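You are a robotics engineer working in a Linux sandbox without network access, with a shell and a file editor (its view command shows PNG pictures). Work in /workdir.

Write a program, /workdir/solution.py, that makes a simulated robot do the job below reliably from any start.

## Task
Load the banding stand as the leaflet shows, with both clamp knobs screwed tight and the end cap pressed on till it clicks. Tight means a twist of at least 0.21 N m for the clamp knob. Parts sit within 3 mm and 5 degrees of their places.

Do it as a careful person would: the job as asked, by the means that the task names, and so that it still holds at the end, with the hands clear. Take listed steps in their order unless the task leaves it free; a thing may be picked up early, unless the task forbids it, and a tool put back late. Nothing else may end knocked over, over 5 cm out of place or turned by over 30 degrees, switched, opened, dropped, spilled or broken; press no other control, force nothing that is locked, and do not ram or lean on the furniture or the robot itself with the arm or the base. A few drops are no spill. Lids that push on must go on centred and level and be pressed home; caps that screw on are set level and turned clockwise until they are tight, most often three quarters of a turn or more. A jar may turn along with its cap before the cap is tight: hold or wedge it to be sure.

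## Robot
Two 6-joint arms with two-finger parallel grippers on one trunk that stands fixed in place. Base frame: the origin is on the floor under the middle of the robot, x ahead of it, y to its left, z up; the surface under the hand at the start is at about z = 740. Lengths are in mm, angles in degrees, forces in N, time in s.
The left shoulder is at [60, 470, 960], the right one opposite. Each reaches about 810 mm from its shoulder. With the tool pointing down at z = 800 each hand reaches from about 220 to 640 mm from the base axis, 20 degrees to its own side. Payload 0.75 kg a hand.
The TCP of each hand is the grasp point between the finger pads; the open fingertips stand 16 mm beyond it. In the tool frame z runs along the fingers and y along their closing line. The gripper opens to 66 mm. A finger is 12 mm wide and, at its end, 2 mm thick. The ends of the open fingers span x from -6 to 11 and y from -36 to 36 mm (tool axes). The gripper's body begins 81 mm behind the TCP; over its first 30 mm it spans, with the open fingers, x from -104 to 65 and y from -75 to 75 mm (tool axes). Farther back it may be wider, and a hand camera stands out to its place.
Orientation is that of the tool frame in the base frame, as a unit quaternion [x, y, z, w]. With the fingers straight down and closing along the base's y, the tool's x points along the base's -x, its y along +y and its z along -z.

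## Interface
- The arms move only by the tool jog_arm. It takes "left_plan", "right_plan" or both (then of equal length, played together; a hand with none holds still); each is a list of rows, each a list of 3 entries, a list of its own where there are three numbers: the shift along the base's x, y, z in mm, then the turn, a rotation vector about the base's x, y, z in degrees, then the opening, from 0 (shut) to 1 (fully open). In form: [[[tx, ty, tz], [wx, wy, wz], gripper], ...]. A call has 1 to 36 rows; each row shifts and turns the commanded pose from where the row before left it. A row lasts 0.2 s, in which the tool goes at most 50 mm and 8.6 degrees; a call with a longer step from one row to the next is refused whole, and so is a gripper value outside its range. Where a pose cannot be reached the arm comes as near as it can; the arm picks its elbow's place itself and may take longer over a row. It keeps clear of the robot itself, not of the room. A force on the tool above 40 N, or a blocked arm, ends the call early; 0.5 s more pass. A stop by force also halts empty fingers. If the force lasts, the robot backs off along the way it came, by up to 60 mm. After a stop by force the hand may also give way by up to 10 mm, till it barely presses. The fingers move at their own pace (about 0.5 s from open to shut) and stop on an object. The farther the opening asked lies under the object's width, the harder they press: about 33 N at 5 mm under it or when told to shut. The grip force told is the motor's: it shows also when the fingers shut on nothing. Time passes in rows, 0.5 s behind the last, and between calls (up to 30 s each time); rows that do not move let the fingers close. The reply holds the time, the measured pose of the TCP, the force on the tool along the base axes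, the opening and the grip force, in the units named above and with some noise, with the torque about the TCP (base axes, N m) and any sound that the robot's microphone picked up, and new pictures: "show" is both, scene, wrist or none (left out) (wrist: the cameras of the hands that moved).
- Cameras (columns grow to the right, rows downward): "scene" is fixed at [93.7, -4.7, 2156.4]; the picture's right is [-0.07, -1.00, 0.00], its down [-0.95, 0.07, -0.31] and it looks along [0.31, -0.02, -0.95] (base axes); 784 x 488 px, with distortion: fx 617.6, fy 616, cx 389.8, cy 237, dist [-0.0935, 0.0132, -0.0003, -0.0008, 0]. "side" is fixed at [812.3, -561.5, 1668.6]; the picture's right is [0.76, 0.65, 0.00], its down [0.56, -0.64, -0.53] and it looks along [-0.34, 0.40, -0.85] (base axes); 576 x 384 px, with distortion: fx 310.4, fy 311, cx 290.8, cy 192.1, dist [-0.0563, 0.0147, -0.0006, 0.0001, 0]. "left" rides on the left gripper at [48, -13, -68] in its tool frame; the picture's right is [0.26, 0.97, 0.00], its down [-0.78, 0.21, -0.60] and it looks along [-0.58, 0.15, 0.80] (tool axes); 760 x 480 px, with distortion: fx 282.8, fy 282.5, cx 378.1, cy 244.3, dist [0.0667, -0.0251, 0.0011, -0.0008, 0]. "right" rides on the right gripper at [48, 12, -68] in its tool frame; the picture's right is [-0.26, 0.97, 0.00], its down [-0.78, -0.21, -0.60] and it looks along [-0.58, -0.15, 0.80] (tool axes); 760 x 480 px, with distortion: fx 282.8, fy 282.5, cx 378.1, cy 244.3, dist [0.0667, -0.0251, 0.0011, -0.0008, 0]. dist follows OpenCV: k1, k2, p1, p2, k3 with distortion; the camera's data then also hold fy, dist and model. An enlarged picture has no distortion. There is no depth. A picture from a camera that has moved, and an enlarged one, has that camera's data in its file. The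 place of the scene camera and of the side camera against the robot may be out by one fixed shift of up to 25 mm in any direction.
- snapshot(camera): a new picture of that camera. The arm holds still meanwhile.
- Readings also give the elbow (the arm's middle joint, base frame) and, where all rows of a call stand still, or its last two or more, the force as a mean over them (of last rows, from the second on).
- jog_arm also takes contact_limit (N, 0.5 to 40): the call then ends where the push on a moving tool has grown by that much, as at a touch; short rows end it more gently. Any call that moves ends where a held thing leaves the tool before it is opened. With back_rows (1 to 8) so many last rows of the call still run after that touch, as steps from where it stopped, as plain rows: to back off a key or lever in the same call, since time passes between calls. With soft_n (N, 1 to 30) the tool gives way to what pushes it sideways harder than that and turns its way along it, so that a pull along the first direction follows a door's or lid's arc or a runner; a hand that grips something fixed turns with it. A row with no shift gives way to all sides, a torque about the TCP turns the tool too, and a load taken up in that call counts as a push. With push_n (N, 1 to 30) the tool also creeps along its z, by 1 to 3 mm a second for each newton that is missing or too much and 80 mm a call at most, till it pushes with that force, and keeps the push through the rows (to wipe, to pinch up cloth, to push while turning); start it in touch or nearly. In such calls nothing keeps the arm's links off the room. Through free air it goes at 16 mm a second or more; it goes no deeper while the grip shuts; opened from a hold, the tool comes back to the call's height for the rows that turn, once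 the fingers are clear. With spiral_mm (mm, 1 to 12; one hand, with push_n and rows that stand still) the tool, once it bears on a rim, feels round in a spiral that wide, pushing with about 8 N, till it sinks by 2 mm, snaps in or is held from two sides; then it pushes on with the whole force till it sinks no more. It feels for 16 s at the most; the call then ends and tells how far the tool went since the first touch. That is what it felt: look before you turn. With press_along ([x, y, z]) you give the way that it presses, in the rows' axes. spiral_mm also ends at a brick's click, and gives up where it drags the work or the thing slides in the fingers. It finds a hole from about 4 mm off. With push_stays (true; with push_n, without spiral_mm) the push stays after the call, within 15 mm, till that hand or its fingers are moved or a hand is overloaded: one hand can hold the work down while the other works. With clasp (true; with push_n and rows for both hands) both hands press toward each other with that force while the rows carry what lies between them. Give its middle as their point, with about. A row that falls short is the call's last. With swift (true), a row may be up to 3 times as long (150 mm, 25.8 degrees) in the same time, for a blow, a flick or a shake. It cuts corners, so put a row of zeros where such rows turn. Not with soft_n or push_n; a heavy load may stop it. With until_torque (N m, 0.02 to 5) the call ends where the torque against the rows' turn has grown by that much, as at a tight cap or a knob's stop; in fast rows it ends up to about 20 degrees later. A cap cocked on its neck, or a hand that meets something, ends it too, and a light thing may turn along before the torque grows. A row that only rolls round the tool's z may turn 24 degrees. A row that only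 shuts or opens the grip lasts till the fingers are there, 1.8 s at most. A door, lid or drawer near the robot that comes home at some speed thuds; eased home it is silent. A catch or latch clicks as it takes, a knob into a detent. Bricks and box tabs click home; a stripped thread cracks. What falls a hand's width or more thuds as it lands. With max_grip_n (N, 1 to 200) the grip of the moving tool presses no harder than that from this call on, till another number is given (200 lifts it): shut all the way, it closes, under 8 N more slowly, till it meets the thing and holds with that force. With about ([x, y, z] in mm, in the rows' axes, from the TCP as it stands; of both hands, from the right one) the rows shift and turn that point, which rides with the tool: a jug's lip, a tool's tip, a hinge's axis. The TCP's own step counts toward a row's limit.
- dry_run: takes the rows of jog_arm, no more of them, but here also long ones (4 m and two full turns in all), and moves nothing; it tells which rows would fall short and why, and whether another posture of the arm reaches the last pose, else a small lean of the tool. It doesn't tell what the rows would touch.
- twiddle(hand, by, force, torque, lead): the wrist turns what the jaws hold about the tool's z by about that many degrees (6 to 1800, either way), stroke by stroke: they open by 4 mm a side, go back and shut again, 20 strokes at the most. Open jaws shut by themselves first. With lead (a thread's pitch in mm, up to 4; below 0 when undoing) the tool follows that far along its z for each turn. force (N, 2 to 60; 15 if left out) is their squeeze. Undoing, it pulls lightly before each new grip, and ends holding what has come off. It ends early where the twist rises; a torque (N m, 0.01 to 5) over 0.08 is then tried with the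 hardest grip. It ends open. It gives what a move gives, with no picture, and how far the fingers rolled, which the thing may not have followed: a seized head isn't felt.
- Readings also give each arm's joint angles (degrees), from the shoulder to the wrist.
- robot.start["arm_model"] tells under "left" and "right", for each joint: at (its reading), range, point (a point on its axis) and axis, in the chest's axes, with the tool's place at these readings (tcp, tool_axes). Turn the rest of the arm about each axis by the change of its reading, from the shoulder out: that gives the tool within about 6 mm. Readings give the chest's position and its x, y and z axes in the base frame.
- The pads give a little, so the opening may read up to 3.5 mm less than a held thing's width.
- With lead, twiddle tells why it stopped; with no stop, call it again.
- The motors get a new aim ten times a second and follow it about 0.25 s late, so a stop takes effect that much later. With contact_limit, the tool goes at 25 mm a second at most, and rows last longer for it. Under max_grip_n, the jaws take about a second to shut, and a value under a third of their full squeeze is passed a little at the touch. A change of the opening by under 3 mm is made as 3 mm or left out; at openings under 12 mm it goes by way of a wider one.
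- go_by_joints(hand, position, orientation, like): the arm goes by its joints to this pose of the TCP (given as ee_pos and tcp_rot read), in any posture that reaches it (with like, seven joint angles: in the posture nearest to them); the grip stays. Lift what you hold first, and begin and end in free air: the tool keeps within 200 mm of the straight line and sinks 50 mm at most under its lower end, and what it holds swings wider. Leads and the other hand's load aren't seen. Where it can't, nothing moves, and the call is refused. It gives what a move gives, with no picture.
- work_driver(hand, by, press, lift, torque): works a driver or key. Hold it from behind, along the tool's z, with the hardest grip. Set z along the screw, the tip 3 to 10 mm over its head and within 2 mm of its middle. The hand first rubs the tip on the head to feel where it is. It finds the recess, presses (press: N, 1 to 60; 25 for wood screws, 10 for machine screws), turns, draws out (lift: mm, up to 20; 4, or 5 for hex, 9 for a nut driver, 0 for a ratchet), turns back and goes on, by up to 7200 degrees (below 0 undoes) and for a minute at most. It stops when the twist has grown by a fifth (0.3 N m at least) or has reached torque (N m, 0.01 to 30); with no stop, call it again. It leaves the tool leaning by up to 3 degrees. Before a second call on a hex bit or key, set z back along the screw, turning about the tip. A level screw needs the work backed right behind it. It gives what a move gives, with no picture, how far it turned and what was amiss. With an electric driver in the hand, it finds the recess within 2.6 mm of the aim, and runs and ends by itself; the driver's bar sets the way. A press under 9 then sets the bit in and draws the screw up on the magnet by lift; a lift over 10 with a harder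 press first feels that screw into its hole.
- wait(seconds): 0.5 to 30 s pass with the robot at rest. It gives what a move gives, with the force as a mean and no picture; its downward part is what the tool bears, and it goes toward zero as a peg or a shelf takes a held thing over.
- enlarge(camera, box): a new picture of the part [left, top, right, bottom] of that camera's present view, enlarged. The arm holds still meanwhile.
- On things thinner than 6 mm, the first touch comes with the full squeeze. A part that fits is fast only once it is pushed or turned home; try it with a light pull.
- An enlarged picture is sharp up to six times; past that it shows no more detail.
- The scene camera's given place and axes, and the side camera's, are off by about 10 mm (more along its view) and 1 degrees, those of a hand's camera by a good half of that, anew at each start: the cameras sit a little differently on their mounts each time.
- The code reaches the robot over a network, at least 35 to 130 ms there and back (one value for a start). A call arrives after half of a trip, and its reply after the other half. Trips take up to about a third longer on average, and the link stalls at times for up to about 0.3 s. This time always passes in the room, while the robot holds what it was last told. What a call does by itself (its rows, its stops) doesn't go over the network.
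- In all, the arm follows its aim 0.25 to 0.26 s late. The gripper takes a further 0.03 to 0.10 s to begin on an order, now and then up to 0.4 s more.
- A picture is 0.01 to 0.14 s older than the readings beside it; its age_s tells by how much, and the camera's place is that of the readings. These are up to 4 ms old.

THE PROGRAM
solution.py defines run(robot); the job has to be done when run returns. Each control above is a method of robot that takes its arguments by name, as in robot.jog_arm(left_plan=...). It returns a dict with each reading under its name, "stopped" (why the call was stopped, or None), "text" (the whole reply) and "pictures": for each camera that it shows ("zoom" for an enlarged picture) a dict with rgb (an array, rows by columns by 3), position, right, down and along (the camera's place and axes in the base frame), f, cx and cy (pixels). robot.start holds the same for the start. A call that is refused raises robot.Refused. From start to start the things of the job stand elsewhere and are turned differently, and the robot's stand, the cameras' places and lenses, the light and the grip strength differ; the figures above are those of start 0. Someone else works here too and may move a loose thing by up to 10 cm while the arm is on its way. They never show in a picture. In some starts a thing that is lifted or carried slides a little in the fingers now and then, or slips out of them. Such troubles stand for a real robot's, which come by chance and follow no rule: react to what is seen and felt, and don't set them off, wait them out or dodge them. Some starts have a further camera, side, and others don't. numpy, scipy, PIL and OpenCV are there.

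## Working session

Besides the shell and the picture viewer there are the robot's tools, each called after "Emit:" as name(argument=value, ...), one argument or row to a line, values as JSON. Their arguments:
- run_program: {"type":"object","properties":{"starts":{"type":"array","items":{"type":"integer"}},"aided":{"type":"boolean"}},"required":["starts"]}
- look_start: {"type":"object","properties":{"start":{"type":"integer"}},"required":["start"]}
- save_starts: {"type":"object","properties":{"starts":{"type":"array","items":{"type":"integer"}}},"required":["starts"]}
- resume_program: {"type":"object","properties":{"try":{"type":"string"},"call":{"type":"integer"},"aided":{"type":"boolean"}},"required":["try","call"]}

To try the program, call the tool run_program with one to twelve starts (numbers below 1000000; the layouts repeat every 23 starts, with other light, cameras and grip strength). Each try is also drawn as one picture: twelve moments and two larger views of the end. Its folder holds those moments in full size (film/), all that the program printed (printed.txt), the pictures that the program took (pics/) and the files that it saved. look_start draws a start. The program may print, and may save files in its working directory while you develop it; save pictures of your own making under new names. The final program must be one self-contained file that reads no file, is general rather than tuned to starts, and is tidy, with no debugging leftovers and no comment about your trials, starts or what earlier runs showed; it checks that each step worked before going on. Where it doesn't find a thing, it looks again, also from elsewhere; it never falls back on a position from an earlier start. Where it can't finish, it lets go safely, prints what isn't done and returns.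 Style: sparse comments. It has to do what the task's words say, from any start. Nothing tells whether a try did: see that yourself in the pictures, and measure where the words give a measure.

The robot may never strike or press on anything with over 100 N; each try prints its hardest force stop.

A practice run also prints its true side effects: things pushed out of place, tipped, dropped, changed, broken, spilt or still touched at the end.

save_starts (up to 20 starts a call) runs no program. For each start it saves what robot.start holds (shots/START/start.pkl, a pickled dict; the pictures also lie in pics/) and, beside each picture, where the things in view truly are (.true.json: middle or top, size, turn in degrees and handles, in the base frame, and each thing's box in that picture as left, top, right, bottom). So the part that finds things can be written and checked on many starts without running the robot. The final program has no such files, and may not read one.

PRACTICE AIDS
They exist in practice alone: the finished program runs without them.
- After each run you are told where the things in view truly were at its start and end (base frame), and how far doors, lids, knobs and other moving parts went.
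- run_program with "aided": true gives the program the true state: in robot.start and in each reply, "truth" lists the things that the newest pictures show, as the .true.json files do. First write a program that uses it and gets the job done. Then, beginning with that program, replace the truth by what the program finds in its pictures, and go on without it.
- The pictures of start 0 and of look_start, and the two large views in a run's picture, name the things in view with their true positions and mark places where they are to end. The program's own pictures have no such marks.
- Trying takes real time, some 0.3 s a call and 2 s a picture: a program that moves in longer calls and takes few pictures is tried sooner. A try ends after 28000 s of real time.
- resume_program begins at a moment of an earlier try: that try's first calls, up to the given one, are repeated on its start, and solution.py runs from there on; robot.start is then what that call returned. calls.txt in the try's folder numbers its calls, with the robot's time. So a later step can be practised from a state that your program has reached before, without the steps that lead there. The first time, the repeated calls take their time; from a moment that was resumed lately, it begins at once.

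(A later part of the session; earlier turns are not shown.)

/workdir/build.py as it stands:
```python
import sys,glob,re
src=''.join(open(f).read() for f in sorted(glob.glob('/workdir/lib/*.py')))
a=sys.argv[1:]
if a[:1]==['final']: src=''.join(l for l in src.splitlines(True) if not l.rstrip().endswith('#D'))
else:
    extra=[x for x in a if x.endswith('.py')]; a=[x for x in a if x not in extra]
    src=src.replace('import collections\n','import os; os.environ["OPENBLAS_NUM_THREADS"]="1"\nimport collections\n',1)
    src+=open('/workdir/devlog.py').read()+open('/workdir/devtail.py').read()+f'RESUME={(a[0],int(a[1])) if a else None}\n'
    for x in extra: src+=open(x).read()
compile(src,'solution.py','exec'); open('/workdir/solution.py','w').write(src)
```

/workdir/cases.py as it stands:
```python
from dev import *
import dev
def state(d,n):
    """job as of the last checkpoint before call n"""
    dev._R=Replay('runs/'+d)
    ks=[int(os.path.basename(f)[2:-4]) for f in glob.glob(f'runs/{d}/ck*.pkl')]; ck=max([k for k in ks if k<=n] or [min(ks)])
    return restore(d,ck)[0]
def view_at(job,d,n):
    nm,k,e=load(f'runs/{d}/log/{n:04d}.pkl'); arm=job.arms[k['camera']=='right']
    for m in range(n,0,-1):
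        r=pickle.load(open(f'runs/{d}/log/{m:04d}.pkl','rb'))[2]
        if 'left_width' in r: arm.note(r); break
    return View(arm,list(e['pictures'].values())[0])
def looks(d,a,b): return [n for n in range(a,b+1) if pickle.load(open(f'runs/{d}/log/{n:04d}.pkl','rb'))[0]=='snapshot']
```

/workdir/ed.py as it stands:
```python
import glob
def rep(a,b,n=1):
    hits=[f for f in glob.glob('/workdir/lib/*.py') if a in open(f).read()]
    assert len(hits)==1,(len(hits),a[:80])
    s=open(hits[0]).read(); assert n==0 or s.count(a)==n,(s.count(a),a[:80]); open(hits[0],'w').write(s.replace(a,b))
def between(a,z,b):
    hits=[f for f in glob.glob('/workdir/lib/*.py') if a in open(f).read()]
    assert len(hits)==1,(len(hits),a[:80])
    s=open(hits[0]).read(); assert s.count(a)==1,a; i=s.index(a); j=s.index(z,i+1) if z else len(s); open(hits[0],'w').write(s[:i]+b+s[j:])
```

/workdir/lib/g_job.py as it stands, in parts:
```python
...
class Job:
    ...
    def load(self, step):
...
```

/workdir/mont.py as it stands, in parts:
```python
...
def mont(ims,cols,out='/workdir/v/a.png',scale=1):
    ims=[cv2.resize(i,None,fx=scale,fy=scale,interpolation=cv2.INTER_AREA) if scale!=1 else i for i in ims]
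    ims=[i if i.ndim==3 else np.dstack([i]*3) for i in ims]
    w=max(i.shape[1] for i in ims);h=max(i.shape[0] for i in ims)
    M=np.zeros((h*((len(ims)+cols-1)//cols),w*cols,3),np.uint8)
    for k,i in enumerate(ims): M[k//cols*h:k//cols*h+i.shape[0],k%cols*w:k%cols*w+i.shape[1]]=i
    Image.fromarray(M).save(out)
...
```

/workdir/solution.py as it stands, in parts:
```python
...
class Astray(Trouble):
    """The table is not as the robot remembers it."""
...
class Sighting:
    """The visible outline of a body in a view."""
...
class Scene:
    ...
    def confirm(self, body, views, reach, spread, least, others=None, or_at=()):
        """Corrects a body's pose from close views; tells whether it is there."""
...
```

Emit:
resume_program(
  try="038_start15",
  call=338,
  aided=true,
)

```text
start 15: the program ran to its end; ended at 1238 s after 377 calls; force stops 0; side effects: none; picture: runs/040_start15/film.png
truly, at the start (base frame, mm): stand base middle [546.0, -5.0, 813.0], turned -86.0 degrees; brake disc middle [496.0, 242.0, 752.0], turned -76.0 degrees; yellow hub middle [468.0, -447.0, 758.0], turned 4.0 degrees; bundling film reel middle [609.0, 445.0, 794.0], turned 67.0 degrees; blue hub middle [474.0, 329.0, 760.0], turned -76.0 degrees; guide roller middle [583.0, 263.0, 798.0], turned -76.0 degrees; spacer sleeve middle [578.0, -429.0, 763.0], turned -106.0 degrees; green hub middle [443.0, 461.0, 763.0], turned -78.0 degrees; paper band roll middle [664.0, -461.0, 759.0], turned -132.0 degrees; keeper disc middle [460.0, -306.0, 751.0], turned -75.0 degrees; clamp knob middle [436.0, 392.0, 755.0], turned 99.0 degrees; clamp knob middle [654.0, -215.0, 752.0], turned -150.0 degrees; end cap middle [643.0, -313.0, 755.0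], turned 60.0 degrees; hub board middle [556.0, -310.0, 753.0], turned -91.0 degrees; hub board middle [518.0, 340.0, 753.0], turned -76.0 degrees
truly, at the end (base frame, mm): stand base middle [546.0, -4.0, 813.0], turned -86.0 degrees; yellow hub middle [539.0, 95.0, 774.0], turned -145.0 degrees; bundling film reel middle [540.0, 95.0, 820.0], turned 12.0 degrees; blue hub middle [539.0, 95.0, 866.0], turned -136.0 degrees; guide roller middle [545.0, -4.0, 804.0], turned 4.0 degrees; spacer sleeve middle [552.0, -104.0, 769.0], turned -162.0 degrees; green hub middle [553.0, -104.0, 800.0], turned 122.0 degrees; paper band roll middle [554.0, -104.0, 807.0], turned -52.0 degrees; keeper disc middle [553.0, -104.0, 826.0], turned -165.0 degrees; clamp knob middle [538.0, 95.0, 885.0], turned -102.0 degrees; clamp knob middle [553.0, -104.0, 837.0], turned 176.0 degrees; end cap middle [546.0, -4.0, 862.0], turned 30.0 degrees; hub board middle [518.0, 340.0, 753.0], turned -76.0 degrees; hub board middle [556.0, -310.0, 753.0], turned -91.0 degrees
The stand is loaded, the end cap has clicked and both knobs are tight.
```

```bash
cd /workdir && sed -n 1,22p runs/040_start15/out.txt | cut -c1-170; sleep 500; cat x/o0.txt x/o1.txt | cut -c1-200
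```

```text
338 ==== CHECKPOINT clamp knob t 565.7 cpu 1
338 plan clamp knob right 9.6 direct tilt 38 (3.8, 18, [23, 66, 39, 2, 58, 15]) (3.8, 55, [21, 56, 56, 60, 69, -103])
340 confirm clamp knob 0.77 [0.8 0.3 0.1] 0.4 [100, 95, 40, 63]
342 confirm clamp knob 0.76 [ 0.3 -0.3  0.2] 0.3 [100, 96, 38, 48]
343 close_in [ 0.2 -1.1 -2.2] [ 8.7  3.1 -3.2]
344 close_in [-0.5  0.6 -1.1] [ 9.   3.8 -2.6]
345 width 29.7 31.4
347 confirm clamp knob 0.77 [-0.1 -0.  -0.3] 0.8 [100, 96]
347 viewpoint [0. 0. 0.] 1.26
349 confirm clamp knob 0.75 [-0.1  0.1  0.4] 0.6 [100, 96]
349 confirm  0.65 [-0.4 -0.6  0.2] 0.0 [100, 96]
350 confirm tip 0.7 [0.3 0.3 0.1] 0.0 [100, 92]
351 home 0 [0.6 0.3 0.3]
352 lower 0.0 [-0.2 -0.4  2.2] [-8.1 -4.9  5.6] 29.0
352 entered [ 0.2 -0.2 -0.8] [-8.1 -4.9  5.6]
353 confirm clamp knob 0.72 [-0.4  0.1  0.5] 0.5 [100, 97]
353 knob_offset [ 0.1  0.5 -0.7] [-8.1 -4.9  5.6]
354 turned [  0.1   0.4 -44.9] [ 3.5  1.9 -0.4]
355 pull 4.816616734592799 [ 9.5  5.9 -6.8]
360 confirm  0.6 [0.4 0.1 0.1] 0.0 [100, 96]
360 confirm clamp knob 0.78 [ 0.5 -0.1 -0.8] 0.5 [100, 93, 34, 34]
360 ==== CHECKPOINT clamp knob t None cpu 5
83 (clear guide roller for green hub)
84 (clear guide roller for green hub)
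92 (clear guide roller for green hub)
98 (clear guide roller for green hub)
100 (clear guide roller for green hub); (clear film reel for green hub)
101 (clear guide roller for green hub)
110 (clear guide roller for green hub); (clear film reel for green hub)
112 (clear guide roller for brake disc)
126 (clear guide roller for green hub)
142 (clear guide roller for green hub)
158 (clear guide roller for green hub)
159 arc 30 at [586.   1. 886.]
160 (clear film reel for green hub)
183 (clear guide roller for brake disc)
186 (clear film reel for green hub)
197 arc 30 at [585. -60. 838.]
```

```bash
cd /workdir && sleep 120; pgrep -f t41.py; grep -v clear x/o0.txt x/o1.txt | cut -c1-200; python build.py
```

```text
x/o1.txt:159 arc 30 at [586.   1. 886.]
x/o1.txt:197 arc 30 at [585. -60. 838.]
```

Emit:
run_program(
  starts=[19,35,36,37,38,39,40,41,42,43,44,45],
  aided=true,
)

```text
start 19: the program ran to its end; ended at 1468 s after 885 calls; force stops 0; side effects: none; picture: runs/041_start19/film.png
truly, at the start (base frame, mm): stand base middle [508.0, -147.0, 813.0], turned -176.0 degrees; brake disc middle [553.0, 159.0, 752.0], turned -88.0 degrees; yellow hub middle [437.0, -497.0, 760.0], turned 135.0 degrees; bundling film reel middle [647.0, 451.0, 768.0], turned -170.0 degrees; blue hub middle [549.0, 249.0, 760.0], turned -88.0 degrees; guide roller middle [643.0, 163.0, 798.0], turned -88.0 degrees; spacer sleeve middle [424.0, -383.0, 755.0], turned -163.0 degrees; green hub middle [543.0, 387.0, 762.0], turned 161.0 degrees; paper band roll middle [546.0, -477.0, 763.0], turned 109.0 degrees; keeper disc middle [613.0, -289.0, 752.0], turned 153.0 degrees; clamp knob middle [639.0, 252.0, 755.0], turned 92.0 degrees; clamp knob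 middle [530.0, -336.0, 755.0], turned 178.0 degrees; end cap middle [464.0, -341.0, 755.0], turned -141.0 degrees; hub board middle [531.0, -391.0, 753.0], turned -93.0 degrees; hub board middle [594.0, 251.0, 753.0], turned -88.0 degrees
truly, at the end (base frame, mm): stand base middle [508.0, -147.0, 813.0], turned -176.0 degrees; brake disc middle [607.0, -141.0, 758.0], turned 173.0 degrees; yellow hub middle [607.0, -141.0, 774.0], turned 113.0 degrees; bundling film reel middle [607.0, -140.0, 820.0], turned -108.0 degrees; blue hub middle [607.0, -140.0, 866.0], turned 127.0 degrees; guide roller middle [508.0, -148.0, 804.0], turned -161.0 degrees; spacer sleeve middle [408.0, -155.0, 769.0], turned -107.0 degrees; green hub middle [408.0, -155.0, 800.0], turned 10.0 degrees; paper band roll middle [409.0, -154.0, 807.0], turned 89.0 degrees; keeper disc middle [408.0, -155.0, 826.0], turned 132.0 degrees; clamp knob middle [607.0, -140.0, 885.0], turned -177.0 degrees; clamp knob middle [408.0, -155.0, 837.0], turned 112.0 degrees; end cap middle [508.0, -147.0, 862.0], turned -120.0 degrees; hub board middle [531.0, -390.0, 753.0], turned -93.0 degrees
Trying again: the stand is not where it was.
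The stand is loaded, the end cap has clicked and both knobs are tight.

start 35: the program ran to its end; ended at 1376 s after 823 calls; force stops 0; side effects: none; picture: runs/041_start35/film.png
truly, at the start (base frame, mm): stand base middle [576.0, -102.0, 813.0], turned -91.0 degrees; brake disc middle [526.0, 129.0, 752.0], turned -91.0 degrees; yellow hub middle [604.0, -474.0, 760.0], turned -177.0 degrees; bundling film reel middle [638.0, 370.0, 794.0], turned 164.0 degrees; blue hub middle [528.0, 219.0, 760.0], turned -91.0 degrees; guide roller middle [616.0, 128.0, 798.0], turned -91.0 degrees; spacer sleeve middle [575.0, -411.0, 763.0], turned -69.0 degrees; green hub middle [480.0, 369.0, 761.0], turned -101.0 degrees; paper band roll middle [656.0, -568.0, 760.0], turned 117.0 degrees; keeper disc middle [469.0, -398.0, 752.0], turned 165.0 degrees; clamp knob middle [504.0, 294.0, 755.0], turned -151.0 degrees; clamp knob middle [645.0, -393.0, 755.0], turned -110.0 degrees; end cap middle [571.0, -281.0, 747.0], turned 113.0 degrees; hub board middle [559.0, -421.0, 753.0], turned -91.0 degrees; hub board middle [573.0, 218.0, 753.0], turned -91.0 degrees
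truly, at the end (base frame, mm): stand base middle [572.0, -101.0, 813.0], turned -91.0 degrees; brake disc middle [575.0, -2.0, 758.0], turned -157.0 degrees; yellow hub middle [575.0, -2.0, 774.0], turned -87.0 degrees; bundling film reel middle [576.0, -2.0, 820.0], turned 60.0 degrees; blue hub middle [575.0, -2.0, 866.0], turned 152.0 degrees; guide roller middle [572.0, -101.0, 804.0], turned -162.0 degrees; spacer sleeve middle [571.0, -201.0, 769.0], turned -38.0 degrees; green hub middle [571.0, -201.0, 800.0], turned -120.0 degrees; paper band roll middle [571.0, -201.0, 807.0], turned 156.0 degrees; keeper disc middle [570.0, -202.0, 826.0], turned 45.0 degrees; clamp knob middle [574.0, -2.0, 885.0], turned 8.0 degrees; clamp knob middle [570.0, -201.0, 837.0], turned 119.0 degrees; end cap middle [572.0, -101.0, 862.0], turned 54.0 degrees; hub board middle [559.0, -421.0, 753.0], turned -91.0 degrees
Trying again: the brake disc is not where it was.
The stand is loaded, the end cap has clicked and both knobs are tight.

start 36: the program ran to its end; ended at 1191 s after 771 calls; force stops 0; side effects: none; picture: runs/041_start36/film.png
truly, at the start (base frame, mm): stand base middle [560.0, -43.0, 813.0], turned -86.0 degrees; brake disc middle [523.0, 187.0, 752.0], turned -67.0 degrees; yellow hub middle [455.0, -264.0, 757.0], turned -63.0 degrees; bundling film reel middle [566.0, 411.0, 798.0], turned -145.0 degrees; blue hub middle [489.0, 270.0, 760.0], turned -67.0 degrees; guide roller middle [606.0, 222.0, 798.0], turned -67.0 degrees; spacer sleeve middle [511.0, -337.0, 763.0], turned -53.0 degrees; green hub middle [471.0, 373.0, 764.0], turned -99.0 degrees; paper band roll middle [634.0, -507.0, 760.0], turned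 99.0 degrees; keeper disc middle [526.0, -492.0, 752.0], turned -35.0 degrees; clamp knob middle [572.0, 305.0, 755.0], turned 113.0 degrees; clamp knob middle [661.0, -223.0, 749.0], turned -33.0 degrees; end cap middle [570.0, -353.0, 755.0], turned -105.0 degrees; hub board middle [570.0, -363.0, 753.0], turned -86.0 degrees
truly, at the end (base frame, mm): stand base middle [560.0, -44.0, 813.0], turned -86.0 degrees; brake disc middle [553.0, 56.0, 758.0], turned -137.0 degrees; yellow hub middle [554.0, 56.0, 774.0], turned 90.0 degrees; bundling film reel middle [555.0, 57.0, 820.0], turned 154.0 degrees; blue hub middle [554.0, 56.0, 866.0], turned -116.0 degrees; guide roller middle [561.0, -44.0, 804.0], turned 173.0 degrees; spacer sleeve middle [567.0, -144.0, 769.0], turned -29.0 degrees; green hub middle [566.0, -144.0, 800.0], turned -152.0 degrees; paper band roll middle [566.0, -144.0, 807.0], turned -131.0 degrees; keeper disc middle [567.0, -144.0, 826.0], turned -26.0 degrees; clamp knob middle [554.0, 56.0, 885.0], turned -10.0 degrees; clamp knob middle [566.0, -144.0, 837.0], turned -128.0 degrees; end cap middle [560.0, -44.0, 862.0], turned -44.0 degrees; hub board middle [530.0, 288.0, 753.0], turned -67.0 degrees; hub board middle [570.0, -363.0, 753.0], turned -86.0 degrees
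The stand is loaded, the end cap has clicked and both knobs are tight.

start 37: the program ran to its end; ended at 1140 s after 660 calls; force stops 0; side effects: none; picture: runs/041_start37/film.png
truly, at the start (base frame, mm): stand base middle [464.0, -148.0, 813.0], turned -10.0 degrees; brake disc middle [468.0, 298.0, 749.0], turned 90.0 degrees; yellow hub middle [398.0, -533.0, 760.0], turned 28.0 degrees; bundling film reel middle [688.0, 316.0, 794.0], turned -125.0 degrees; blue hub middle [518.0, 202.0, 760.0], turned -96.0 degrees; guide roller middle [598.0, 103.0, 798.0], turned -96.0 degrees; spacer sleeve middle [604.0, -400.0, 755.0], turned 87.0 degrees; green hub middle [549.0, 284.0, 764.0], turned -165.0 degrees; paper band roll middle [508.0, -466.0, 763.0], turned 141.0 degrees; keeper disc middle [467.0, -323.0, 752.0], turned 24.0 degrees; clamp knob middle [607.0, 193.0, 755.0], turned 84.0 degrees; clamp knob middle [439.0, -403.0, 755.0], turned -69.0 degrees; end cap middle [588.0, -511.0, 747.0], turned 23.0 degrees; hub board middle [493.0, -439.0, 753.0], turned -96.0 degrees
truly, at the end (base frame, mm): stand base middle [463.0, -151.0, 813.0], turned -11.0 degrees; brake disc middle [365.0, -132.0, 758.0], turned -136.0 degrees; yellow hub middle [365.0, -132.0, 774.0], turned -60.0 degrees; bundling film reel middle [364.0, -132.0, 820.0], turned 177.0 degrees; blue hub middle [364.0, -132.0, 866.0], turned 168.0 degrees; guide roller middle [462.0, -150.0, 804.0], turned -158.0 degrees; spacer sleeve middle [561.0, -170.0, 769.0], turned 139.0 degrees; green hub middle [561.0, -170.0, 800.0], turned 124.0 degrees; paper band roll middle [561.0, -170.0, 807.0], turned 150.0 degrees; keeper disc middle [561.0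, -170.0, 826.0], turned 64.0 degrees; clamp knob middle [364.0, -132.0, 885.0], turned -80.0 degrees; clamp knob middle [561.0, -169.0, 837.0], turned -114.0 degrees; end cap middle [463.0, -151.0, 862.0], turned 91.0 degrees; hub board middle [493.0, -439.0, 753.0], turned -96.0 degrees
The stand is loaded, the end cap has clicked and both knobs are tight.

start 38: the program ran to its end; ended at 1343 s after 821 calls; force stops 0; side effects: none; picture: runs/041_start38/film.png
truly, at the start (base frame, mm): stand base middle [546.0, -5.0, 813.0], turned -86.0 degrees; brake disc middle [496.0, 242.0, 752.0], turned -76.0 degrees; yellow hub middle [468.0, -447.0, 758.0], turned 4.0 degrees; bundling film reel middle [609.0, 445.0, 794.0], turned 67.0 degrees; blue hub middle [474.0, 329.0, 760.0], turned -76.0 degrees; guide roller middle [583.0, 263.0, 798.0], turned -76.0 degrees; spacer sleeve middle [578.0, -429.0, 763.0], turned -106.0 degrees; green hub middle [443.0, 461.0, 763.0], turned -78.0 degrees; paper band roll middle [664.0, -461.0, 759.0], turned -132.0 degrees; keeper disc middle [460.0, -306.0, 751.0], turned -75.0 degrees; clamp knob middle [436.0, 392.0, 755.0], turned 99.0 degrees; clamp knob middle [654.0, -215.0, 752.0], turned -150.0 degrees; end cap middle [643.0, -313.0, 755.0], turned 60.0 degrees; hub board middle [556.0, -310.0, 753.0], turned -91.0 degrees; hub board middle [518.0, 340.0, 753.0], turned -76.0 degrees
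truly, at the end (base frame, mm): stand base middle [545.0, -6.0, 813.0], turned -87.0 degrees; brake disc middle [540.0, 94.0, 758.0], turned 153.0 degrees; yellow hub middle [540.0, 95.0, 774.0], turned -141.0 degrees; bundling film reel middle [540.0, 94.0, 820.0], turned 15.0 degrees; blue hub middle [539.0, 95.0, 866.0], turned -137.0 degrees; guide roller middle [545.0, -5.0, 804.0], turned 3.0 degrees; spacer sleeve middle [550.0, -106.0, 769.0], turned -162.0 degrees; green hub middle [551.0, -105.0, 800.0], turned 122.0 degrees; paper band roll middle [551.0, -105.0, 807.0], turned -52.0 degrees; keeper disc middle [550.0, -106.0, 826.0], turned -165.0 degrees; clamp knob middle [539.0, 94.0, 885.0], turned -106.0 degrees; clamp knob middle [550.0, -105.0, 837.0], turned 107.0 degrees; end cap middle [545.0, -6.0, 862.0], turned 26.0 degrees; hub board middle [518.0, 340.0, 753.0], turned -76.0 degrees; hub board middle [556.0, -310.0, 753.0], turned -91.0 degrees
Trying again: the clamp knob does not go onto its post.
The stand is loaded, the end cap has clicked and both knobs are tight.

start 39: the program ran to its end; ended at 1371 s after 750 calls; force stops 0; side effects: none; picture: runs/041_start39/film.png
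truly, at the start (base frame, mm): stand base middle [454.0, -195.0, 813.0], turned 3.0 degrees; brake disc middle [468.0, 104.0, 752.0], turned -96.0 degrees; yellow hub middle [378.0, -544.0, 760.0], turned -138.0 degrees; bundling film reel middle [633.0, 320.0, 794.0], turned 56.0 degrees; blue hub middle [477.0, 194.0, 760.0], turned -96.0 degrees; guide roller middle [558.0, 95.0, 798.0], turned -96.0 degrees; spacer sleeve middle [331.0, -460.0, 750.0], turned 98.0 degrees; green hub middle [481.0, 339.0, 761.0], turned -129.0 degrees; paper band roll middle [523.0, -535.0, 763.0], turned -95.0 degrees; keeper disc middle [376.0, -406.0, 752.0], turned 170.0 degrees; clamp knob middle [553.0, 262.0, 755.0], turned -93.0 degrees; clamp knob middle [484.0, -334.0, 755.0], turned 104.0 degrees; hub board middle [459.0, -448.0, 753.0], turned -96.0 degrees; hub board middle [522.0, 189.0, 753.0], turned -96.0 degrees
truly, at the end (base frame, mm): stand base middle [453.0, -196.0, 813.0], turned 3.0 degrees; brake disc middle [354.0, -200.0, 758.0], turned 164.0 degrees; yellow hub middle [353.0, -201.0, 774.0], turned 101.0 degrees; bundling film reel middle [354.0, -201.0, 820.0], turned -125.0 degrees; blue hub middle [354.0, -201.0, 866.0], turned -147.0 degrees; guide roller middle [453.0, -196.0, 804.0], turned -137.0 degrees; spacer sleeve middle [553.0, -191.0, 769.0], turned 132.0 degrees; green hub middle [553.0, -192.0, 800.0], turned 71.0 degrees; paper band roll middle [554.0, -192.0, 807.0], turned -16.0 degrees; keeper disc middle [554.0, -192.0, 826.0], turned 140.0 degrees; clamp knob middle [354.0, -201.0, 885.0], turned 60.0 degrees; clamp knob middle [553.0, -192.0, 837.0], turned 56.0 degrees; end cap middle [453.0, -196.0, 862.0], turned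 -74.0 degrees; hub board middle [459.0, -448.0, 753.0], turned -96.0 degrees
Trying again: the spacer sleeve is not where it was.
The stand is loaded, the end cap has clicked and both knobs are tight.

start 40: the program ran to its end; ended at 1097 s after 679 calls; force stops 0; side effects: none; picture: runs/041_start40/film.png
truly, at the start (base frame, mm): stand base middle [518.0, -35.0, 813.0], turned -87.0 degrees; brake disc middle [459.0, 217.0, 752.0], turned -93.0 degrees; yellow hub middle [520.0, -440.0, 760.0], turned -149.0 degrees; bundling film reel middle [557.0, 419.0, 798.0], turned -94.0 degrees; blue hub middle [463.0, 307.0, 760.0], turned -93.0 degrees; guide roller middle [549.0, 212.0, 798.0], turned -93.0 degrees; spacer sleeve middle [424.0, -421.0, 755.0], turned 94.0 degrees; green hub middle [456.0, 411.0, 764.0], turned -109.0 degrees; paper band roll middle [474.0, -284.0, 763.0], turned 10.0 degrees; keeper disc middle [628.0, -487.0, 750.0], turned 141.0 degrees; clamp knob middle [553.0, 302.0, 755.0], turned 87.0 degrees; clamp knob middle [605.0, -325.0, 755.0], turned 95.0 degrees; end cap middle [632.0, -365.0, 747.0], turned 9.0 degrees; hub board middle [527.0, -356.0, 753.0], turned -87.0 degrees
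truly, at the end (base frame, mm): stand base middle [518.0, -36.0, 813.0], turned -87.0 degrees; brake disc middle [513.0, 64.0, 758.0], turned -163.0 degrees; yellow hub middle [513.0, 64.0, 774.0], turned -21.0 degrees; bundling film reel middle [513.0, 64.0, 820.0], turned -144.0 degrees; blue hub middle [513.0, 64.0, 866.0], turned -144.0 degrees; guide roller middle [518.0, -36.0, 804.0], turned -1.0 degrees; spacer sleeve middle [524.0, -135.0, 769.0], turned -166.0 degrees; green hub middle [523.0, -136.0, 800.0], turned 179.0 degrees; paper band roll middle [523.0, -137.0, 807.0], turned 39.0 degrees; keeper disc middle [524.0, -135.0, 826.0], turned -151.0 degrees; clamp knob middle [513.0, 64.0, 885.0], turned -60.0 degrees; clamp knob middle [524.0, -136.0, 837.0], turned -33.0 degrees; end cap middle [518.0, -36.0, 862.0], turned 63.0 degrees; hub board middle [508.0, 305.0, 753.0], turned -93.0 degrees; hub board middle [527.0, -356.0, 753.0], turned -87.0 degrees
Trying again: the spacer sleeve is not where it was.
The stand is loaded, the end cap has clicked and both knobs are tight.

start 41: the program ran to its end; ended at 1399 s after 863 calls; force stops 0; side effects: none; picture: runs/041_start41/film.png
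truly, at the start (base frame, mm): stand base middle [538.0, -64.0, 813.0], turned -90.0 degrees; brake disc middle [492.0, 169.0, 752.0], turned -88.0 degrees; yellow hub middle [416.0, -517.0, 757.0], turned -64.0 degrees; bundling film reel middle [636.0, 386.0, 795.0], turned -173.0 degrees; blue hub middle [490.0, 259.0, 760.0], turned -88.0 degrees; guide roller middle [582.0, 172.0, 798.0], turned -88.0 degrees; spacer sleeve middle [438.0, -225.0, 750.0], turned -176.0 degrees; green hub middle [492.0, 380.0, 764.0], turned -176.0 degrees; paper band roll middle [631.0, -309.0, 760.0], turned -6.0 degrees; keeper disc middle [611.0, -425.0, 752.0], turned 56.0 degrees; clamp knob middle [603.0, 318.0, 755.0], turned 93.0 degrees; clamp knob middle [588.0, -522.0, 752.0], turned 117.0 degrees; end cap middle [525.0, -266.0, 755.0], turned 59.0 degrees; hub board middle [535.0, 260.0, 753.0], turned -88.0 degrees; hub board middle [526.0, -384.0, 753.0], turned -90.0 degrees
truly, at the end (base frame, mm): stand base middle [537.0, -65.0, 813.0], turned -91.0 degrees; brake disc middle [538.0, 35.0, 758.0], turned 166.0 degrees; yellow hub middle [539.0, 35.0, 774.0], turned 98.0 degrees; bundling film reel middle [539.0, 35.0, 820.0], turned 125.0 degrees; blue hub middle [538.0, 35.0, 866.0], turned -159.0 degrees; guide roller middle [536.0, -65.0, 804.0], turned -138.0 degrees; spacer sleeve middle [535.0, -165.0, 769.0], turned 107.0 degrees; green hub middle [535.0, -165.0, 800.0], turned 102.0 degrees; paper band roll middle [535.0, -165.0, 807.0], turned 23.0 degrees; keeper disc middle [535.0, -165.0, 826.0], turned 154.0 degrees; clamp knob middle [538.0, 35.0, 885.0], turned -98.0 degrees; clamp knob middle [536.0, -165.0, 837.0], turned 93.0 degrees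; end cap middle [537.0, -65.0, 862.0], turned 29.0 degrees; hub board middle [526.0, -384.0, 753.0], turned -90.0 degrees; hub board middle [535.0, 260.0, 753.0], turned -88.0 degrees
Trying again: the spacer sleeve slipped out of the fingers.
Trying again: the blue hub slipped out of the fingers.
The stand is loaded, the end cap has clicked and both knobs are tight.

start 42: the program ran to its end; ended at 1264 s after 745 calls; force stops 0; side effects: none; picture: runs/041_start42/film.png
truly, at the start (base frame, mm): stand base middle [508.0, -147.0, 813.0], turned -176.0 degrees; brake disc middle [553.0, 159.0, 752.0], turned -88.0 degrees; yellow hub middle [437.0, -497.0, 760.0], turned 135.0 degrees; bundling film reel middle [647.0, 451.0, 768.0], turned -170.0 degrees; blue hub middle [549.0, 249.0, 760.0], turned -88.0 degrees; guide roller middle [643.0, 163.0, 798.0], turned -88.0 degrees; spacer sleeve middle [424.0, -383.0, 755.0], turned -163.0 degrees; green hub middle [543.0, 387.0, 762.0], turned 161.0 degrees; paper band roll middle [546.0, -477.0, 763.0], turned 109.0 degrees; keeper disc middle [613.0, -289.0, 752.0], turned 153.0 degrees; clamp knob middle [639.0, 253.0, 755.0], turned 92.0 degrees; clamp knob middle [530.0, -336.0, 755.0], turned 178.0 degrees; end cap middle [465.0, -341.0, 755.0], turned -141.0 degrees; hub board middle [594.0, 251.0, 753.0], turned -88.0 degrees; hub board middle [531.0, -390.0, 753.0], turned -93.0 degrees
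truly, at the end (base frame, mm): stand base middle [507.0, -148.0, 813.0], turned -176.0 degrees; brake disc middle [607.0, -140.0, 758.0], turned 172.0 degrees; yellow hub middle [607.0, -141.0, 774.0], turned 112.0 degrees; bundling film reel middle [606.0, -140.0, 820.0], turned -109.0 degrees; blue hub middle [606.0, -140.0, 866.0], turned 167.0 degrees; guide roller middle [507.0, -148.0, 804.0], turned -160.0 degrees; spacer sleeve middle [408.0, -154.0, 769.0], turned -108.0 degrees; green hub middle [407.0, -154.0, 800.0], turned 11.0 degrees; paper band roll middle [407.0, -155.0, 807.0], turned 89.0 degrees; keeper disc middle [407.0, -154.0, 826.0], turned 121.0 degrees; clamp knob middle [607.0, -141.0, 885.0], turned -166.0 degrees; clamp knob middle [407.0, -154.0, 837.0], turned 105.0 degrees; end cap middle [507.0, -148.0, 862.0], turned -122.0 degrees; hub board middle [531.0, -390.0, 753.0], turned -93.0 degrees
The stand is loaded, the end cap has clicked and both knobs are tight.

start 43: the program ran to its end; ended at 1326 s after 813 calls; force stops 1, the hardest at 40 N; side effects: none; picture: runs/041_start43/film.png
truly, at the start (base frame, mm): stand base middle [526.0, -108.0, 813.0], turned -93.0 degrees; brake disc middle [497.0, 133.0, 752.0], turned -86.0 degrees; yellow hub middle [513.0, -346.0, 760.0], turned -171.0 degrees; bundling film reel middle [686.0, 346.0, 768.0], turned 95.0 degrees; blue hub middle [491.0, 223.0, 760.0], turned -86.0 degrees; guide roller middle [587.0, 139.0, 798.0], turned -86.0 degrees; spacer sleeve middle [386.0, -314.0, 750.0], turned -99.0 degrees; green hub middle [482.0, 333.0, 764.0], turned -94.0 degrees; paper band roll middle [536.0, -489.0, 763.0], turned -9.0 degrees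; keeper disc middle [393.0, -405.0, 749.0], turned -85.0 degrees; clamp knob middle [581.0, 228.0, 755.0], turned 94.0 degrees; clamp knob middle [599.0, -511.0, 747.0], turned -76.0 degrees; end cap middle [386.0, -547.0, 747.0], turned 139.0 degrees; hub board middle [536.0, 226.0, 753.0], turned -86.0 degrees; hub board middle [497.0, -427.0, 753.0], turned -93.0 degrees
truly, at the end (base frame, mm): stand base middle [525.0, -109.0, 813.0], turned -93.0 degrees; brake disc middle [531.0, -9.0, 758.0], turned 173.0 degrees; yellow hub middle [531.0, -8.0, 774.0], turned -120.0 degrees; bundling film reel middle [531.0, -8.0, 820.0], turned -95.0 degrees; blue hub middle [530.0, -9.0, 866.0], turned 173.0 degrees; guide roller middle [524.0, -108.0, 804.0], turned -137.0 degrees; spacer sleeve middle [520.0, -208.0, 769.0], turned 32.0 degrees; green hub middle [519.0, -208.0, 800.0], turned 139.0 degrees; paper band roll middle [518.0, -209.0, 807.0], turned 2.0 degrees; keeper disc middle [519.0, -209.0, 826.0], turned -124.0 degrees; clamp knob middle [531.0, -9.0, 885.0], turned -84.0 degrees; clamp knob middle [519.0, -208.0, 837.0], turned 171.0 degrees; end cap middle [525.0, -109.0, 862.0], turned 168.0 degrees; hub board middle [497.0, -427.0, 753.0], turned -93.0 degrees
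The stand is loaded, the end cap has clicked and both knobs are tight.

start 44: the program ran to its end; ended at 1291 s after 779 calls; force stops 0; side effects: none; picture: runs/041_start44/film.png
truly, at the start (base frame, mm): stand base middle [541.0, -173.0, 813.0], turned 166.0 degrees; brake disc middle [543.0, 111.0, 752.0], turned -91.0 degrees; yellow hub middle [498.0, -543.0, 760.0], turned -175.0 degrees; bundling film reel middle [702.0, 300.0, 795.0], turned 92.0 degrees; blue hub middle [490.0, 333.0, 756.0], turned -59.0 degrees; guide roller middle [633.0, 110.0, 798.0], turned -91.0 degrees; spacer sleeve middle [627.0, -334.0, 763.0], turned 57.0 degrees; green hub middle [605.0, 314.0, 764.0], turned -123.0 degrees; paper band roll middle [671.0, -577.0, 760.0], turned -49.0 degrees; keeper disc middle [568.0, -457.0, 752.0], turned 178.0 degrees; clamp knob middle [634.0, 200.0, 755.0], turned 89.0 degrees; clamp knob middle [676.0, -409.0, 749.0], turned -31.0 degrees; end cap middle [488.0, -326.0, 755.0], turned -102.0 degrees; hub board middle [578.0, -446.0, 753.0], turned -86.0 degrees
truly, at the end (base frame, mm): stand base middle [542.0, -173.0, 813.0], turned 166.0 degrees; brake disc middle [638.0, -197.0, 758.0], turned 153.0 degrees; yellow hub middle [638.0, -197.0, 774.0], turned 163.0 degrees; bundling film reel middle [637.0, -197.0, 820.0], turned -77.0 degrees; blue hub middle [638.0, -196.0, 866.0], turned -138.0 degrees; guide roller middle [541.0, -173.0, 804.0], turned -172.0 degrees; spacer sleeve middle [444.0, -149.0, 769.0], turned 28.0 degrees; green hub middle [445.0, -149.0, 800.0], turned 166.0 degrees; paper band roll middle [446.0, -148.0, 807.0], turned 1.0 degrees; keeper disc middle [445.0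, -149.0, 826.0], turned -142.0 degrees; clamp knob middle [639.0, -197.0, 885.0], turned -156.0 degrees; clamp knob middle [444.0, -149.0, 837.0], turned -37.0 degrees; end cap middle [542.0, -173.0, 862.0], turned -131.0 degrees
Trying again: the film reel is not where it was.
The stand is loaded, the end cap has clicked and both knobs are tight.

start 45: the program ran to its end; ended at 1436 s after 838 calls; force stops 0; side effects: none; picture: runs/041_start45/film.png
truly, at the start (base frame, mm): stand base middle [538.0, -80.0, 813.0], turned -93.0 degrees; brake disc middle [493.0, 161.0, 752.0], turned -94.0 degrees; yellow hub middle [461.0, -541.0, 760.0], turned 168.0 degrees; bundling film reel middle [591.0, 371.0, 798.0], turned 7.0 degrees; blue hub middle [500.0, 251.0, 760.0], turned -94.0 degrees; guide roller middle [583.0, 155.0, 798.0], turned -94.0 degrees; spacer sleeve middle [590.0, -480.0, 763.0], turned 69.0 degrees; green hub middle [446.0, 394.0, 761.0], turned -168.0 degrees; paper band roll middle [569.0, -550.0, 761.0], turned 175.0 degrees; keeper disc middle [490.0, -401.0, 752.0], turned -174.0 degrees; clamp knob middle [590.0, 244.0, 755.0], turned 86.0 degrees; clamp knob middle [415.0, -439.0, 753.0], turned -59.0 degrees; end cap middle [602.0, -337.0, 749.0], turned 105.0 degrees; hub board middle [509.0, -415.0, 753.0], turned -85.0 degrees; hub board middle [545.0, 248.0, 753.0], turned -94.0 degrees
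truly, at the end (base frame, mm): stand base middle [538.0, -80.0, 813.0], turned -93.0 degrees; brake disc middle [544.0, 20.0, 758.0], turned -167.0 degrees; yellow hub middle [544.0, 20.0, 774.0], turned -55.0 degrees; bundling film reel middle [545.0, 19.0, 820.0], turned 5.0 degrees; blue hub middle [544.0, 20.0, 866.0], turned -145.0 degrees; guide roller middle [538.0, -80.0, 804.0], turned -145.0 degrees; spacer sleeve middle [533.0, -179.0, 769.0], turned 109.0 degrees; green hub middle [532.0, -180.0, 800.0], turned 135.0 degrees; paper band roll middle [532.0, -179.0, 807.0], turned -115.0 degrees; keeper disc middle [533.0, -179.0, 826.0], turned -145.0 degrees; clamp knob middle [544.0, 20.0, 885.0], turned -95.0 degrees; clamp knob middle [533.0, -180.0, 837.0], turned 68.0 degrees; end cap middle [538.0, -80.0, 862.0], turned -102.0 degrees; hub board middle [509.0, -415.0, 753.0], turned -85.0 degrees
Trying again: the clamp knob is not where it was.
The stand is loaded, the end cap has clicked and both knobs are tight.
```

```bash
cd /workdir && cp -r lib old/lib_041; grep -B5 -A1 "TROUBLE" runs/041_start19/out.txt | cut -c1-130; echo; grep -B4 "STOP" runs/041_start43/out.txt | cut -c1-110; echo; n=$(grep -n TROUBLE runs/041_start38/out.txt | cut -d: -f1); head -$n runs/041_start38/out.txt | tac | sed '/ plan /q' | tac | grep -E "plan|entered|knob_offset|turned|pull|REFIT|home" | cut -c1-100 | awk '!($2=="pull" && p=="pull"){print} {p=$2}' | head -40; tail -n +$n runs/041_start38/out.txt | grep -m3 -E "plan|turned" | cut -c1-150
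```

```text
226 width 53.6 56
228 confirm film reel 0.76 [-0.7 -0.  -1.5] 0.4 [80, 100]
228 viewpoint [-51.7  39.4   0. ] 0.95
230 confirm film reel 0.71 [ 0.1 -0.   0.2] 0.3 [100, 96]
230 confirm  0.0 [0, 0]
230 TROUBLE the stand is not where it was
233 lower 0.0 [0.8 1.9 3. ] [-1.8 -2.6  4.7] 53.6

365 lower 0.0 [-0.2  0.1  2.5] [ 0.3 -0.4  4.7] 29.2
365 entered [ 0.  -0.3 -0.5] [ 0.3 -0.4  4.7]
366 confirm clamp knob 0.9 [-3.2  0.  -0.1] 1.1 [48, 100]
366 knob_offset [2.9 0.7 0.2] [ 0.3 -0.4  4.7]
367 STOP stopped in row 3 (right hand): the force on the tool passed its limit at 40 N (the readings are from

340 plan clamp knob right 9.7 direct tilt 38 (3.9, 18, [23, 66, 38, 2, 58, 15]) (3.8, 55, [21, 56, 5
352 home 0 [-1.2 -0.7 -1.7]
353 home 1 [-0.8 -0.5 -1.4]
354 home 2 [-1.4  1.3 -0.4]
355 home 3 [ 0.2 -0.6  0.5]
356 entered [-0.2 -0.9 -0.2] [-5.2 -2.6  3.4]
357 knob_offset [-2.1 10.2 -2.9] [-5.2 -2.6  3.4]
358 pull -1.2832241465104062 [ 4.7  1.  -2.7]
360 REFIT 6.891854584115904
364 home 0 [ 1.3 -0.8  0.8]
365 home 1 [-0.  -0.7  0.1]
366 entered [-0.1 -0.9 -3.4] [-1.6 -1.3  1.6]
367 knob_offset [-0.5 -1.  -3.3] [-1.6 -1.3  1.6]
368 turned [ 0.1  0.4 -5.2] [-4.1 -5.6  0.7]
369 pull 0.7444773513954033 [ 3.9  3.7 -1.8]
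375 home 0 [ 1.   0.1 -0.7]
376 home 1 [ 1.1 -0.4  0. ]
377 home 2 [ 1.  -0.4 -0.5]
378 home 3 [ 0.1 -0.2  0.8]
379 entered [ 0.5 -0.3 -4.4] [-1.1 -2.3  0.8]
380 knob_offset [ 1.  -0.5 -4.4] [-1.1 -2.3  0.8]
381 turned [-0.2  0.1 -5. ] [-3.7 -6.1  1.3]
382 pull -0.7538150980880118 [ 4.7  6.8 -1.6]
388 home 0 [ 0.8 -0.1  1.7]
389 home 1 [ 0.3 -0.2 -0.1]
391 entered [-1.  -1.6 -3.6] [ 5.2  6.  -2.6]
392 knob_offset [-1.2 -1.8 -3.6] [ 5.2  6.  -2.6]
393 turned [ 0.2  0.3 -5.2] [-3.8 -5.3  1.1]
394 pull 0.6672651885701271 [ 1.9  1.4 -3.2]
400 home 0 [-0.3  0.4  0.2]
401 entered [-0.1  0.4 -4.5] [-0.7 -0.7  1.6]
402 knob_offset [-0.3  0.7 -4.5] [-0.7 -0.7  1.6]
403 turned [ 0.   0.4 -4.8] [-3.4 -5.5  1.2]
404 pull -1.5502321884320054 [ 2.7  3.5 -2. ]
410 home 0 [-0.3 -0.8 -0.4]
411 home 1 [ 0.7 -0.9  0.3]
412 home 2 [ 0.3 -0.2  0.1]
413 entered [-0.5 -0.9 -3.9] [-3.3 -4.1  1.7]
414 knob_offset [-1.5 -0.4 -3.8] [-3.3 -4.1  1.7]
415 turned [ 0.   0.6 -4.8] [-3.2 -6.1  0.8]
450 plan clamp knob right 3.9 direct tilt 0 (0.2, 18, [48, 32, 108, 26, 28, -63]) (1.7, 18, [38, 48, 55, -3, 58, 9])
465 turned [ -0.2   0.4 -45.3] [-9.4 -8.4  3.8]
632 plan clamp knob left 4.3 direct tilt 0 (0.5, 18, [-19, 24, 123, 35, 24, -79]) (1.8, 18, [-37, 45, 54, -4, 64, 14])
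```

```bash
cd /workdir && grep -E "^(34[5-9]|35[0-9]|36[0-9]) " runs/041_start38/out.txt | grep -E "confirm|width|lower|viewpoint" | cut -c1-100; cat > t44.py <<'E'
from cases import *
ims=[]
for n in (350,357,360,367):
    nm,k,e=load(f'runs/041_start38/log/{n:04d}.pkl'); im=list(e['pictures'].values())[0]['rgb']
    ims.append(cv2.resize((255*(im[110:350,260:500][::-1,::-1]/255)**.6).astype(np.uint8),None,fx=1.5,fy=1.5,interpolation=cv2.INTER_CUBIC))
    print(n,[(t['name'][:5],t['centre'],t.get('tilt')) for t in e['truth'] if t['name'] in('clamp knob','keeper disc') and t['centre'][1]<0],e['right_ee_pos'] if 'right_ee_pos' in e else '')
mont(ims,4)
E
python t44.py
```

```text
346 width 29.9 31.4
348 confirm clamp knob 0.78 [-0.   0.  -0.2] 0.4 [100, 96]
348 viewpoint [0. 0. 0.] 1.28
350 confirm clamp knob 0.78 [-0.1  0.2  0.3] 0.2 [100, 96]
350 confirm  0.71 [-0.2 -0.7  0.3] 0.0 [100, 95]
351 confirm tip 0.62 [-0.4  0.1  0. ] 0.0 [100, 98]
356 lower 0.0 [-0.4 -0.3  2.8] [-5.2 -2.6  3.4] 29.2
357 confirm clamp knob 0.41 [-1.3  0.1 -1.3] 1.1 [96, 100]
357 confirm clamp knob 0.55 [ 0.9  0.1 -0.7] 1.9 [100, 100]
360 viewpoint [0. 0. 0.] 1.27
362 confirm clamp knob 0.53 [-1.   0.1  1.8] 0.7 [100, 97]
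362 confirm  0.76 [-0.5 -0.4  0.4] 0.0 [100, 96]
363 confirm tip 0.54 [-0.1 -0.3 -0. ] 0.0 [100, 94]
366 lower 0.0 [-0.1 -0.1 -0.4] [-1.6 -1.3  1.6] 29.2
367 confirm clamp knob 0.57 [ 0.1 -0.2 -0.2] 1.1 [100, 98]
350 [('keepe', [553.0, -104.0, 826.0], 0), ('clamp', [552.0, -117.0, 876.0], 0)] 
357 [('keepe', [553.0, -104.0, 826.0], 0), ('clamp', [553.0, -103.0, 846.0], 7)] Traceback (most recent call last):
  File "/workdir/t44.py", line 4, in <module>
    nm,k,e=load(f'runs/041_start38/log/{n:04d}.pkl'); im=list(e['pictures'].values())[0]['rgb']
                                                         ~~~~~~~~~~~~~~~~~~~~~~~~~~~~^^^
IndexError: list index out of range
```

View /workdir/v/a.png

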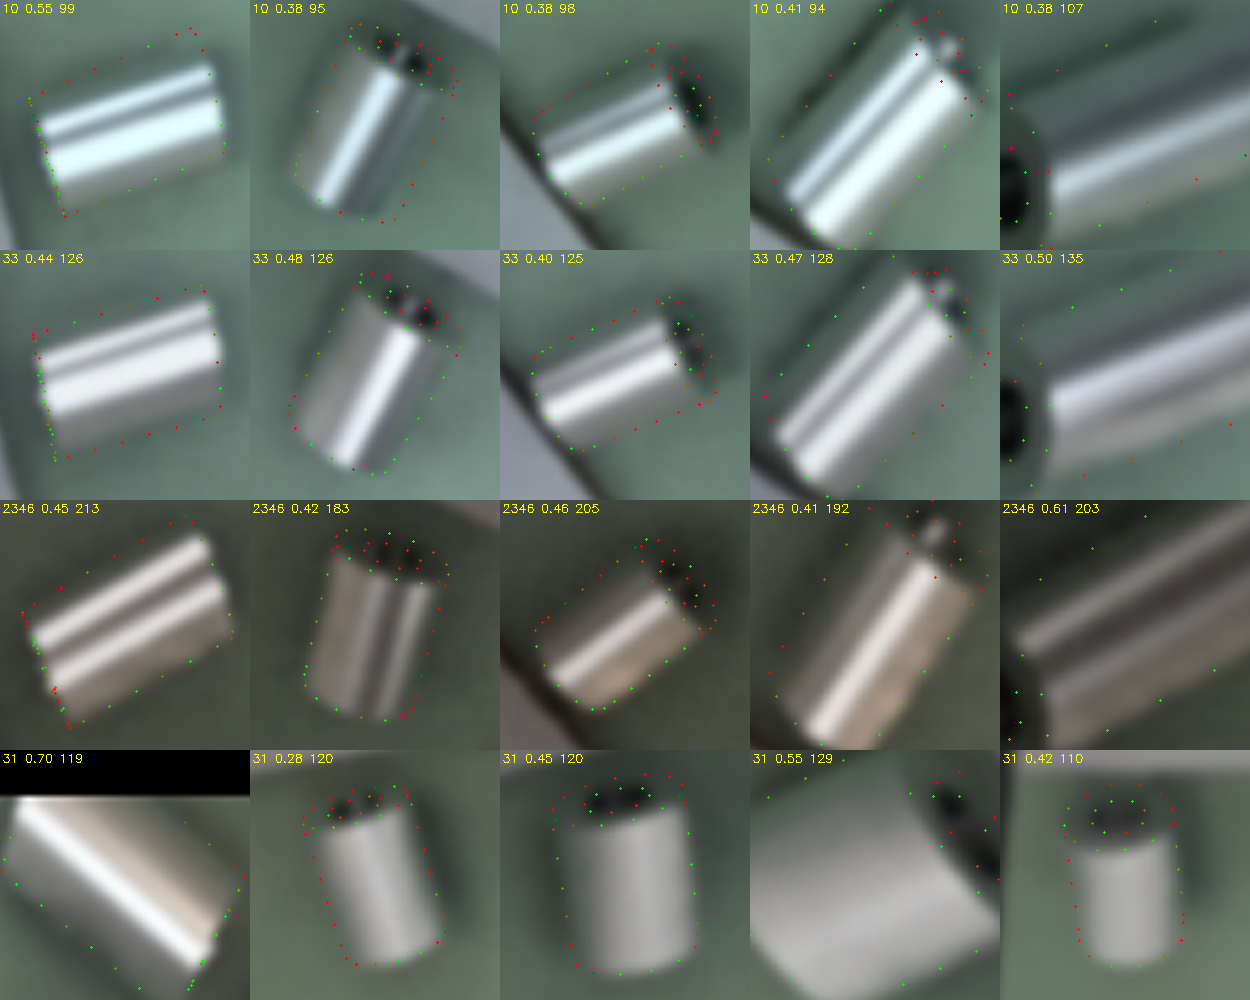

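```bash
cd /workdir && sed -i 's/(350,357,360,367)/(350,357,362,367)/' t44.py && python t44.py
```

```text
350 [('keepe', [553.0, -104.0, 826.0], 0), ('clamp', [552.0, -117.0, 876.0], 0)] 
357 [('keepe', [553.0, -104.0, 826.0], 0), ('clamp', [553.0, -103.0, 846.0], 7)] 
362 [('keepe', [553.0, -104.0, 826.0], 0), ('clamp', [530.0, -91.0, 881.0], 11)] 
367 [('keepe', [553.0, -104.0, 826.0], 0), ('clamp', [541.0, -100.0, 844.0], 10)] 
```

View /workdir/v/a.png

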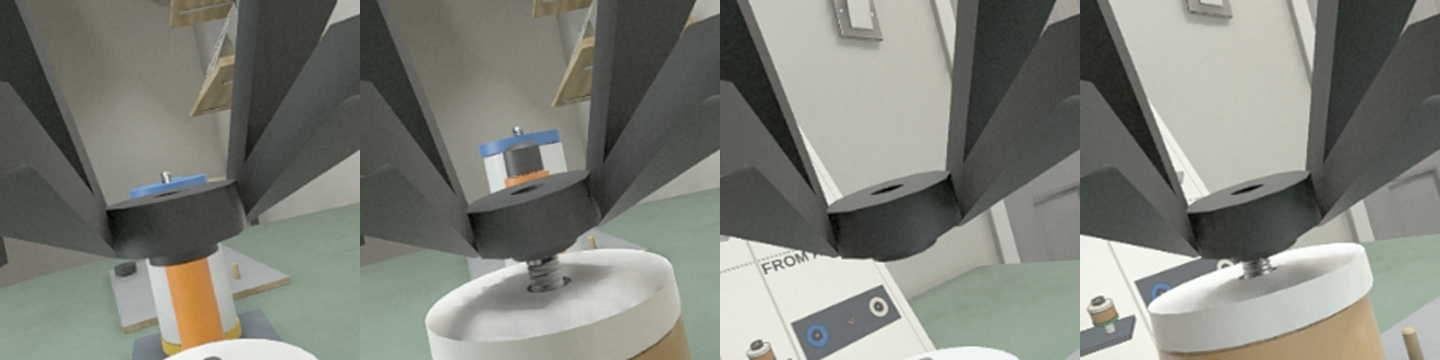

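```bash
cd /workdir && cat > x/e101.py <<'E'
from ed import *
between('''        scene = self.scene
        if Sighting(view, scene.stand, scene.parts).share < 0.12:''','    def check_on_post','''        scene = self.scene
        share = Sighting(view, scene.stand, scene.parts).share
        seen = share > 0.12 and scene.confirm(scene.stand, [view], 8, (1.5, 1.5, 0.4, 0.02, 0.02, 0.5), 0.28)
        if share > 0.17 and not seen:
            raise Astray("the stand is not where it was")
        return seen

''')
E
PYTHONPATH=. python x/e101.py; python build.py; python lint.py 2>&1 | grep -v -E "unused local|Replay|persistent|said|unused tr|unused sys|experiment"; python build.py final; awk 'length>120' solution.py; wc solution.py; grep -n -E " log\(|checkpoint|truth|pickle|open\(|#D" solution.py; cp solution.py old/final_042.py; sed -n '/^def plan_transfer/,/^# ---.*the job/p' solution.py | tail -48
```

```text
 2055 11961 99085 solution.py
                 for chain in chains if all(transfer(*leg) for leg in zip(chain, chain[1:]))]
        return min(rated, key=lambda item: item[0], default=(math.inf, None))

    def spots_near(*wishes):
        spots = scene.free_spots(part)
        return spots[sorted({np.linalg.norm(spots[:, :2] - wish, axis=1).argmin() for wish in wishes if len(spots)})]

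    def tilted(tilt, rise=0):
        return [Place(part.name, shape.resting(turn(z=yaw) @ turn(y=tilt), spot + rise * UP))
                for spot in spots_near((380, 230 * side)) for yaw in range(0, 180 if shape.reversible else 360, 30)]

    chains, side = [[start, seat]], np.sign(part.middle[1])
    if cheapest(chains)[0] > 7:
        spots = spots_near((340, 0), (300, 70), (300, -70), (370, 300 * side))
        stands = [Place(part.name, shift(*spot)) for spot in spots]
        chains += [[start, stand, seat] for stand in stands]
        if cheapest(chains)[0] > 16:
            can_lie = not upright and shape.height > 0.9 * shape.radius
            lying = tilted(118 if part.name == "green hub" else 90) if can_lie else []
            chains += [[start, stop, stand, seat] for stop in stands + lying for stand in stands if stop is not stand]
            chains += [[start, stop, seat] for stop in lying]
            for tilt in RIGHTING.get(part.name, ()):
                if not upright and cheapest(chains)[1] is None:
                    chains += [[start, *stop, brink] for brink in tilted(tilt, 6) for stop in [(), *zip(lying)]]
            if pinched and cheapest(chains)[1] is None and shape.height < 1.2 * shape.radius:
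                chains += [[start, brink] for brink in tilted(22, 3) if any(transfer(stand, seat) for stand in stands)]
    first = cheapest(chains)[1]
    return first if first or pinched else plan_transfer(scene, arms, part, start, seat, True)


def plan_clearing(scene, arms, part, start, seat):
    """A pick-and-place that takes a loose neighbour out of a part's way."""
    near = [other for other in scene.parts if other is not part and norm((other.middle - part.middle)[:2]) < 200]
    near.sort(key=lambda other: norm(other.middle - part.middle) - other.shape.height)
    for gone in [[other] for other in near] + [near] * (len(near) > 1):
        cleared = copy.copy(scene)
        cleared.parts = [other for other in scene.parts if other not in gone]
        for other in gone if plan_transfer(cleared, arms, part, start, seat) else ():
            wish = [330, math.copysign(300, other.middle[1]), TABLE]
            spots = [spot for spot in scene.free_spots(other) if norm(spot - part.middle) > 210]
            for spot in sorted(spots, key=lambda spot: norm(spot - wish))[:12:4]:
                move = plan_transfer(scene, arms, other, Place(other.name, other.pose), Place(other.name, shift(*spot)))
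                if move:
                    return move
    return None


# ---------------------------------------------------------------- the job
```

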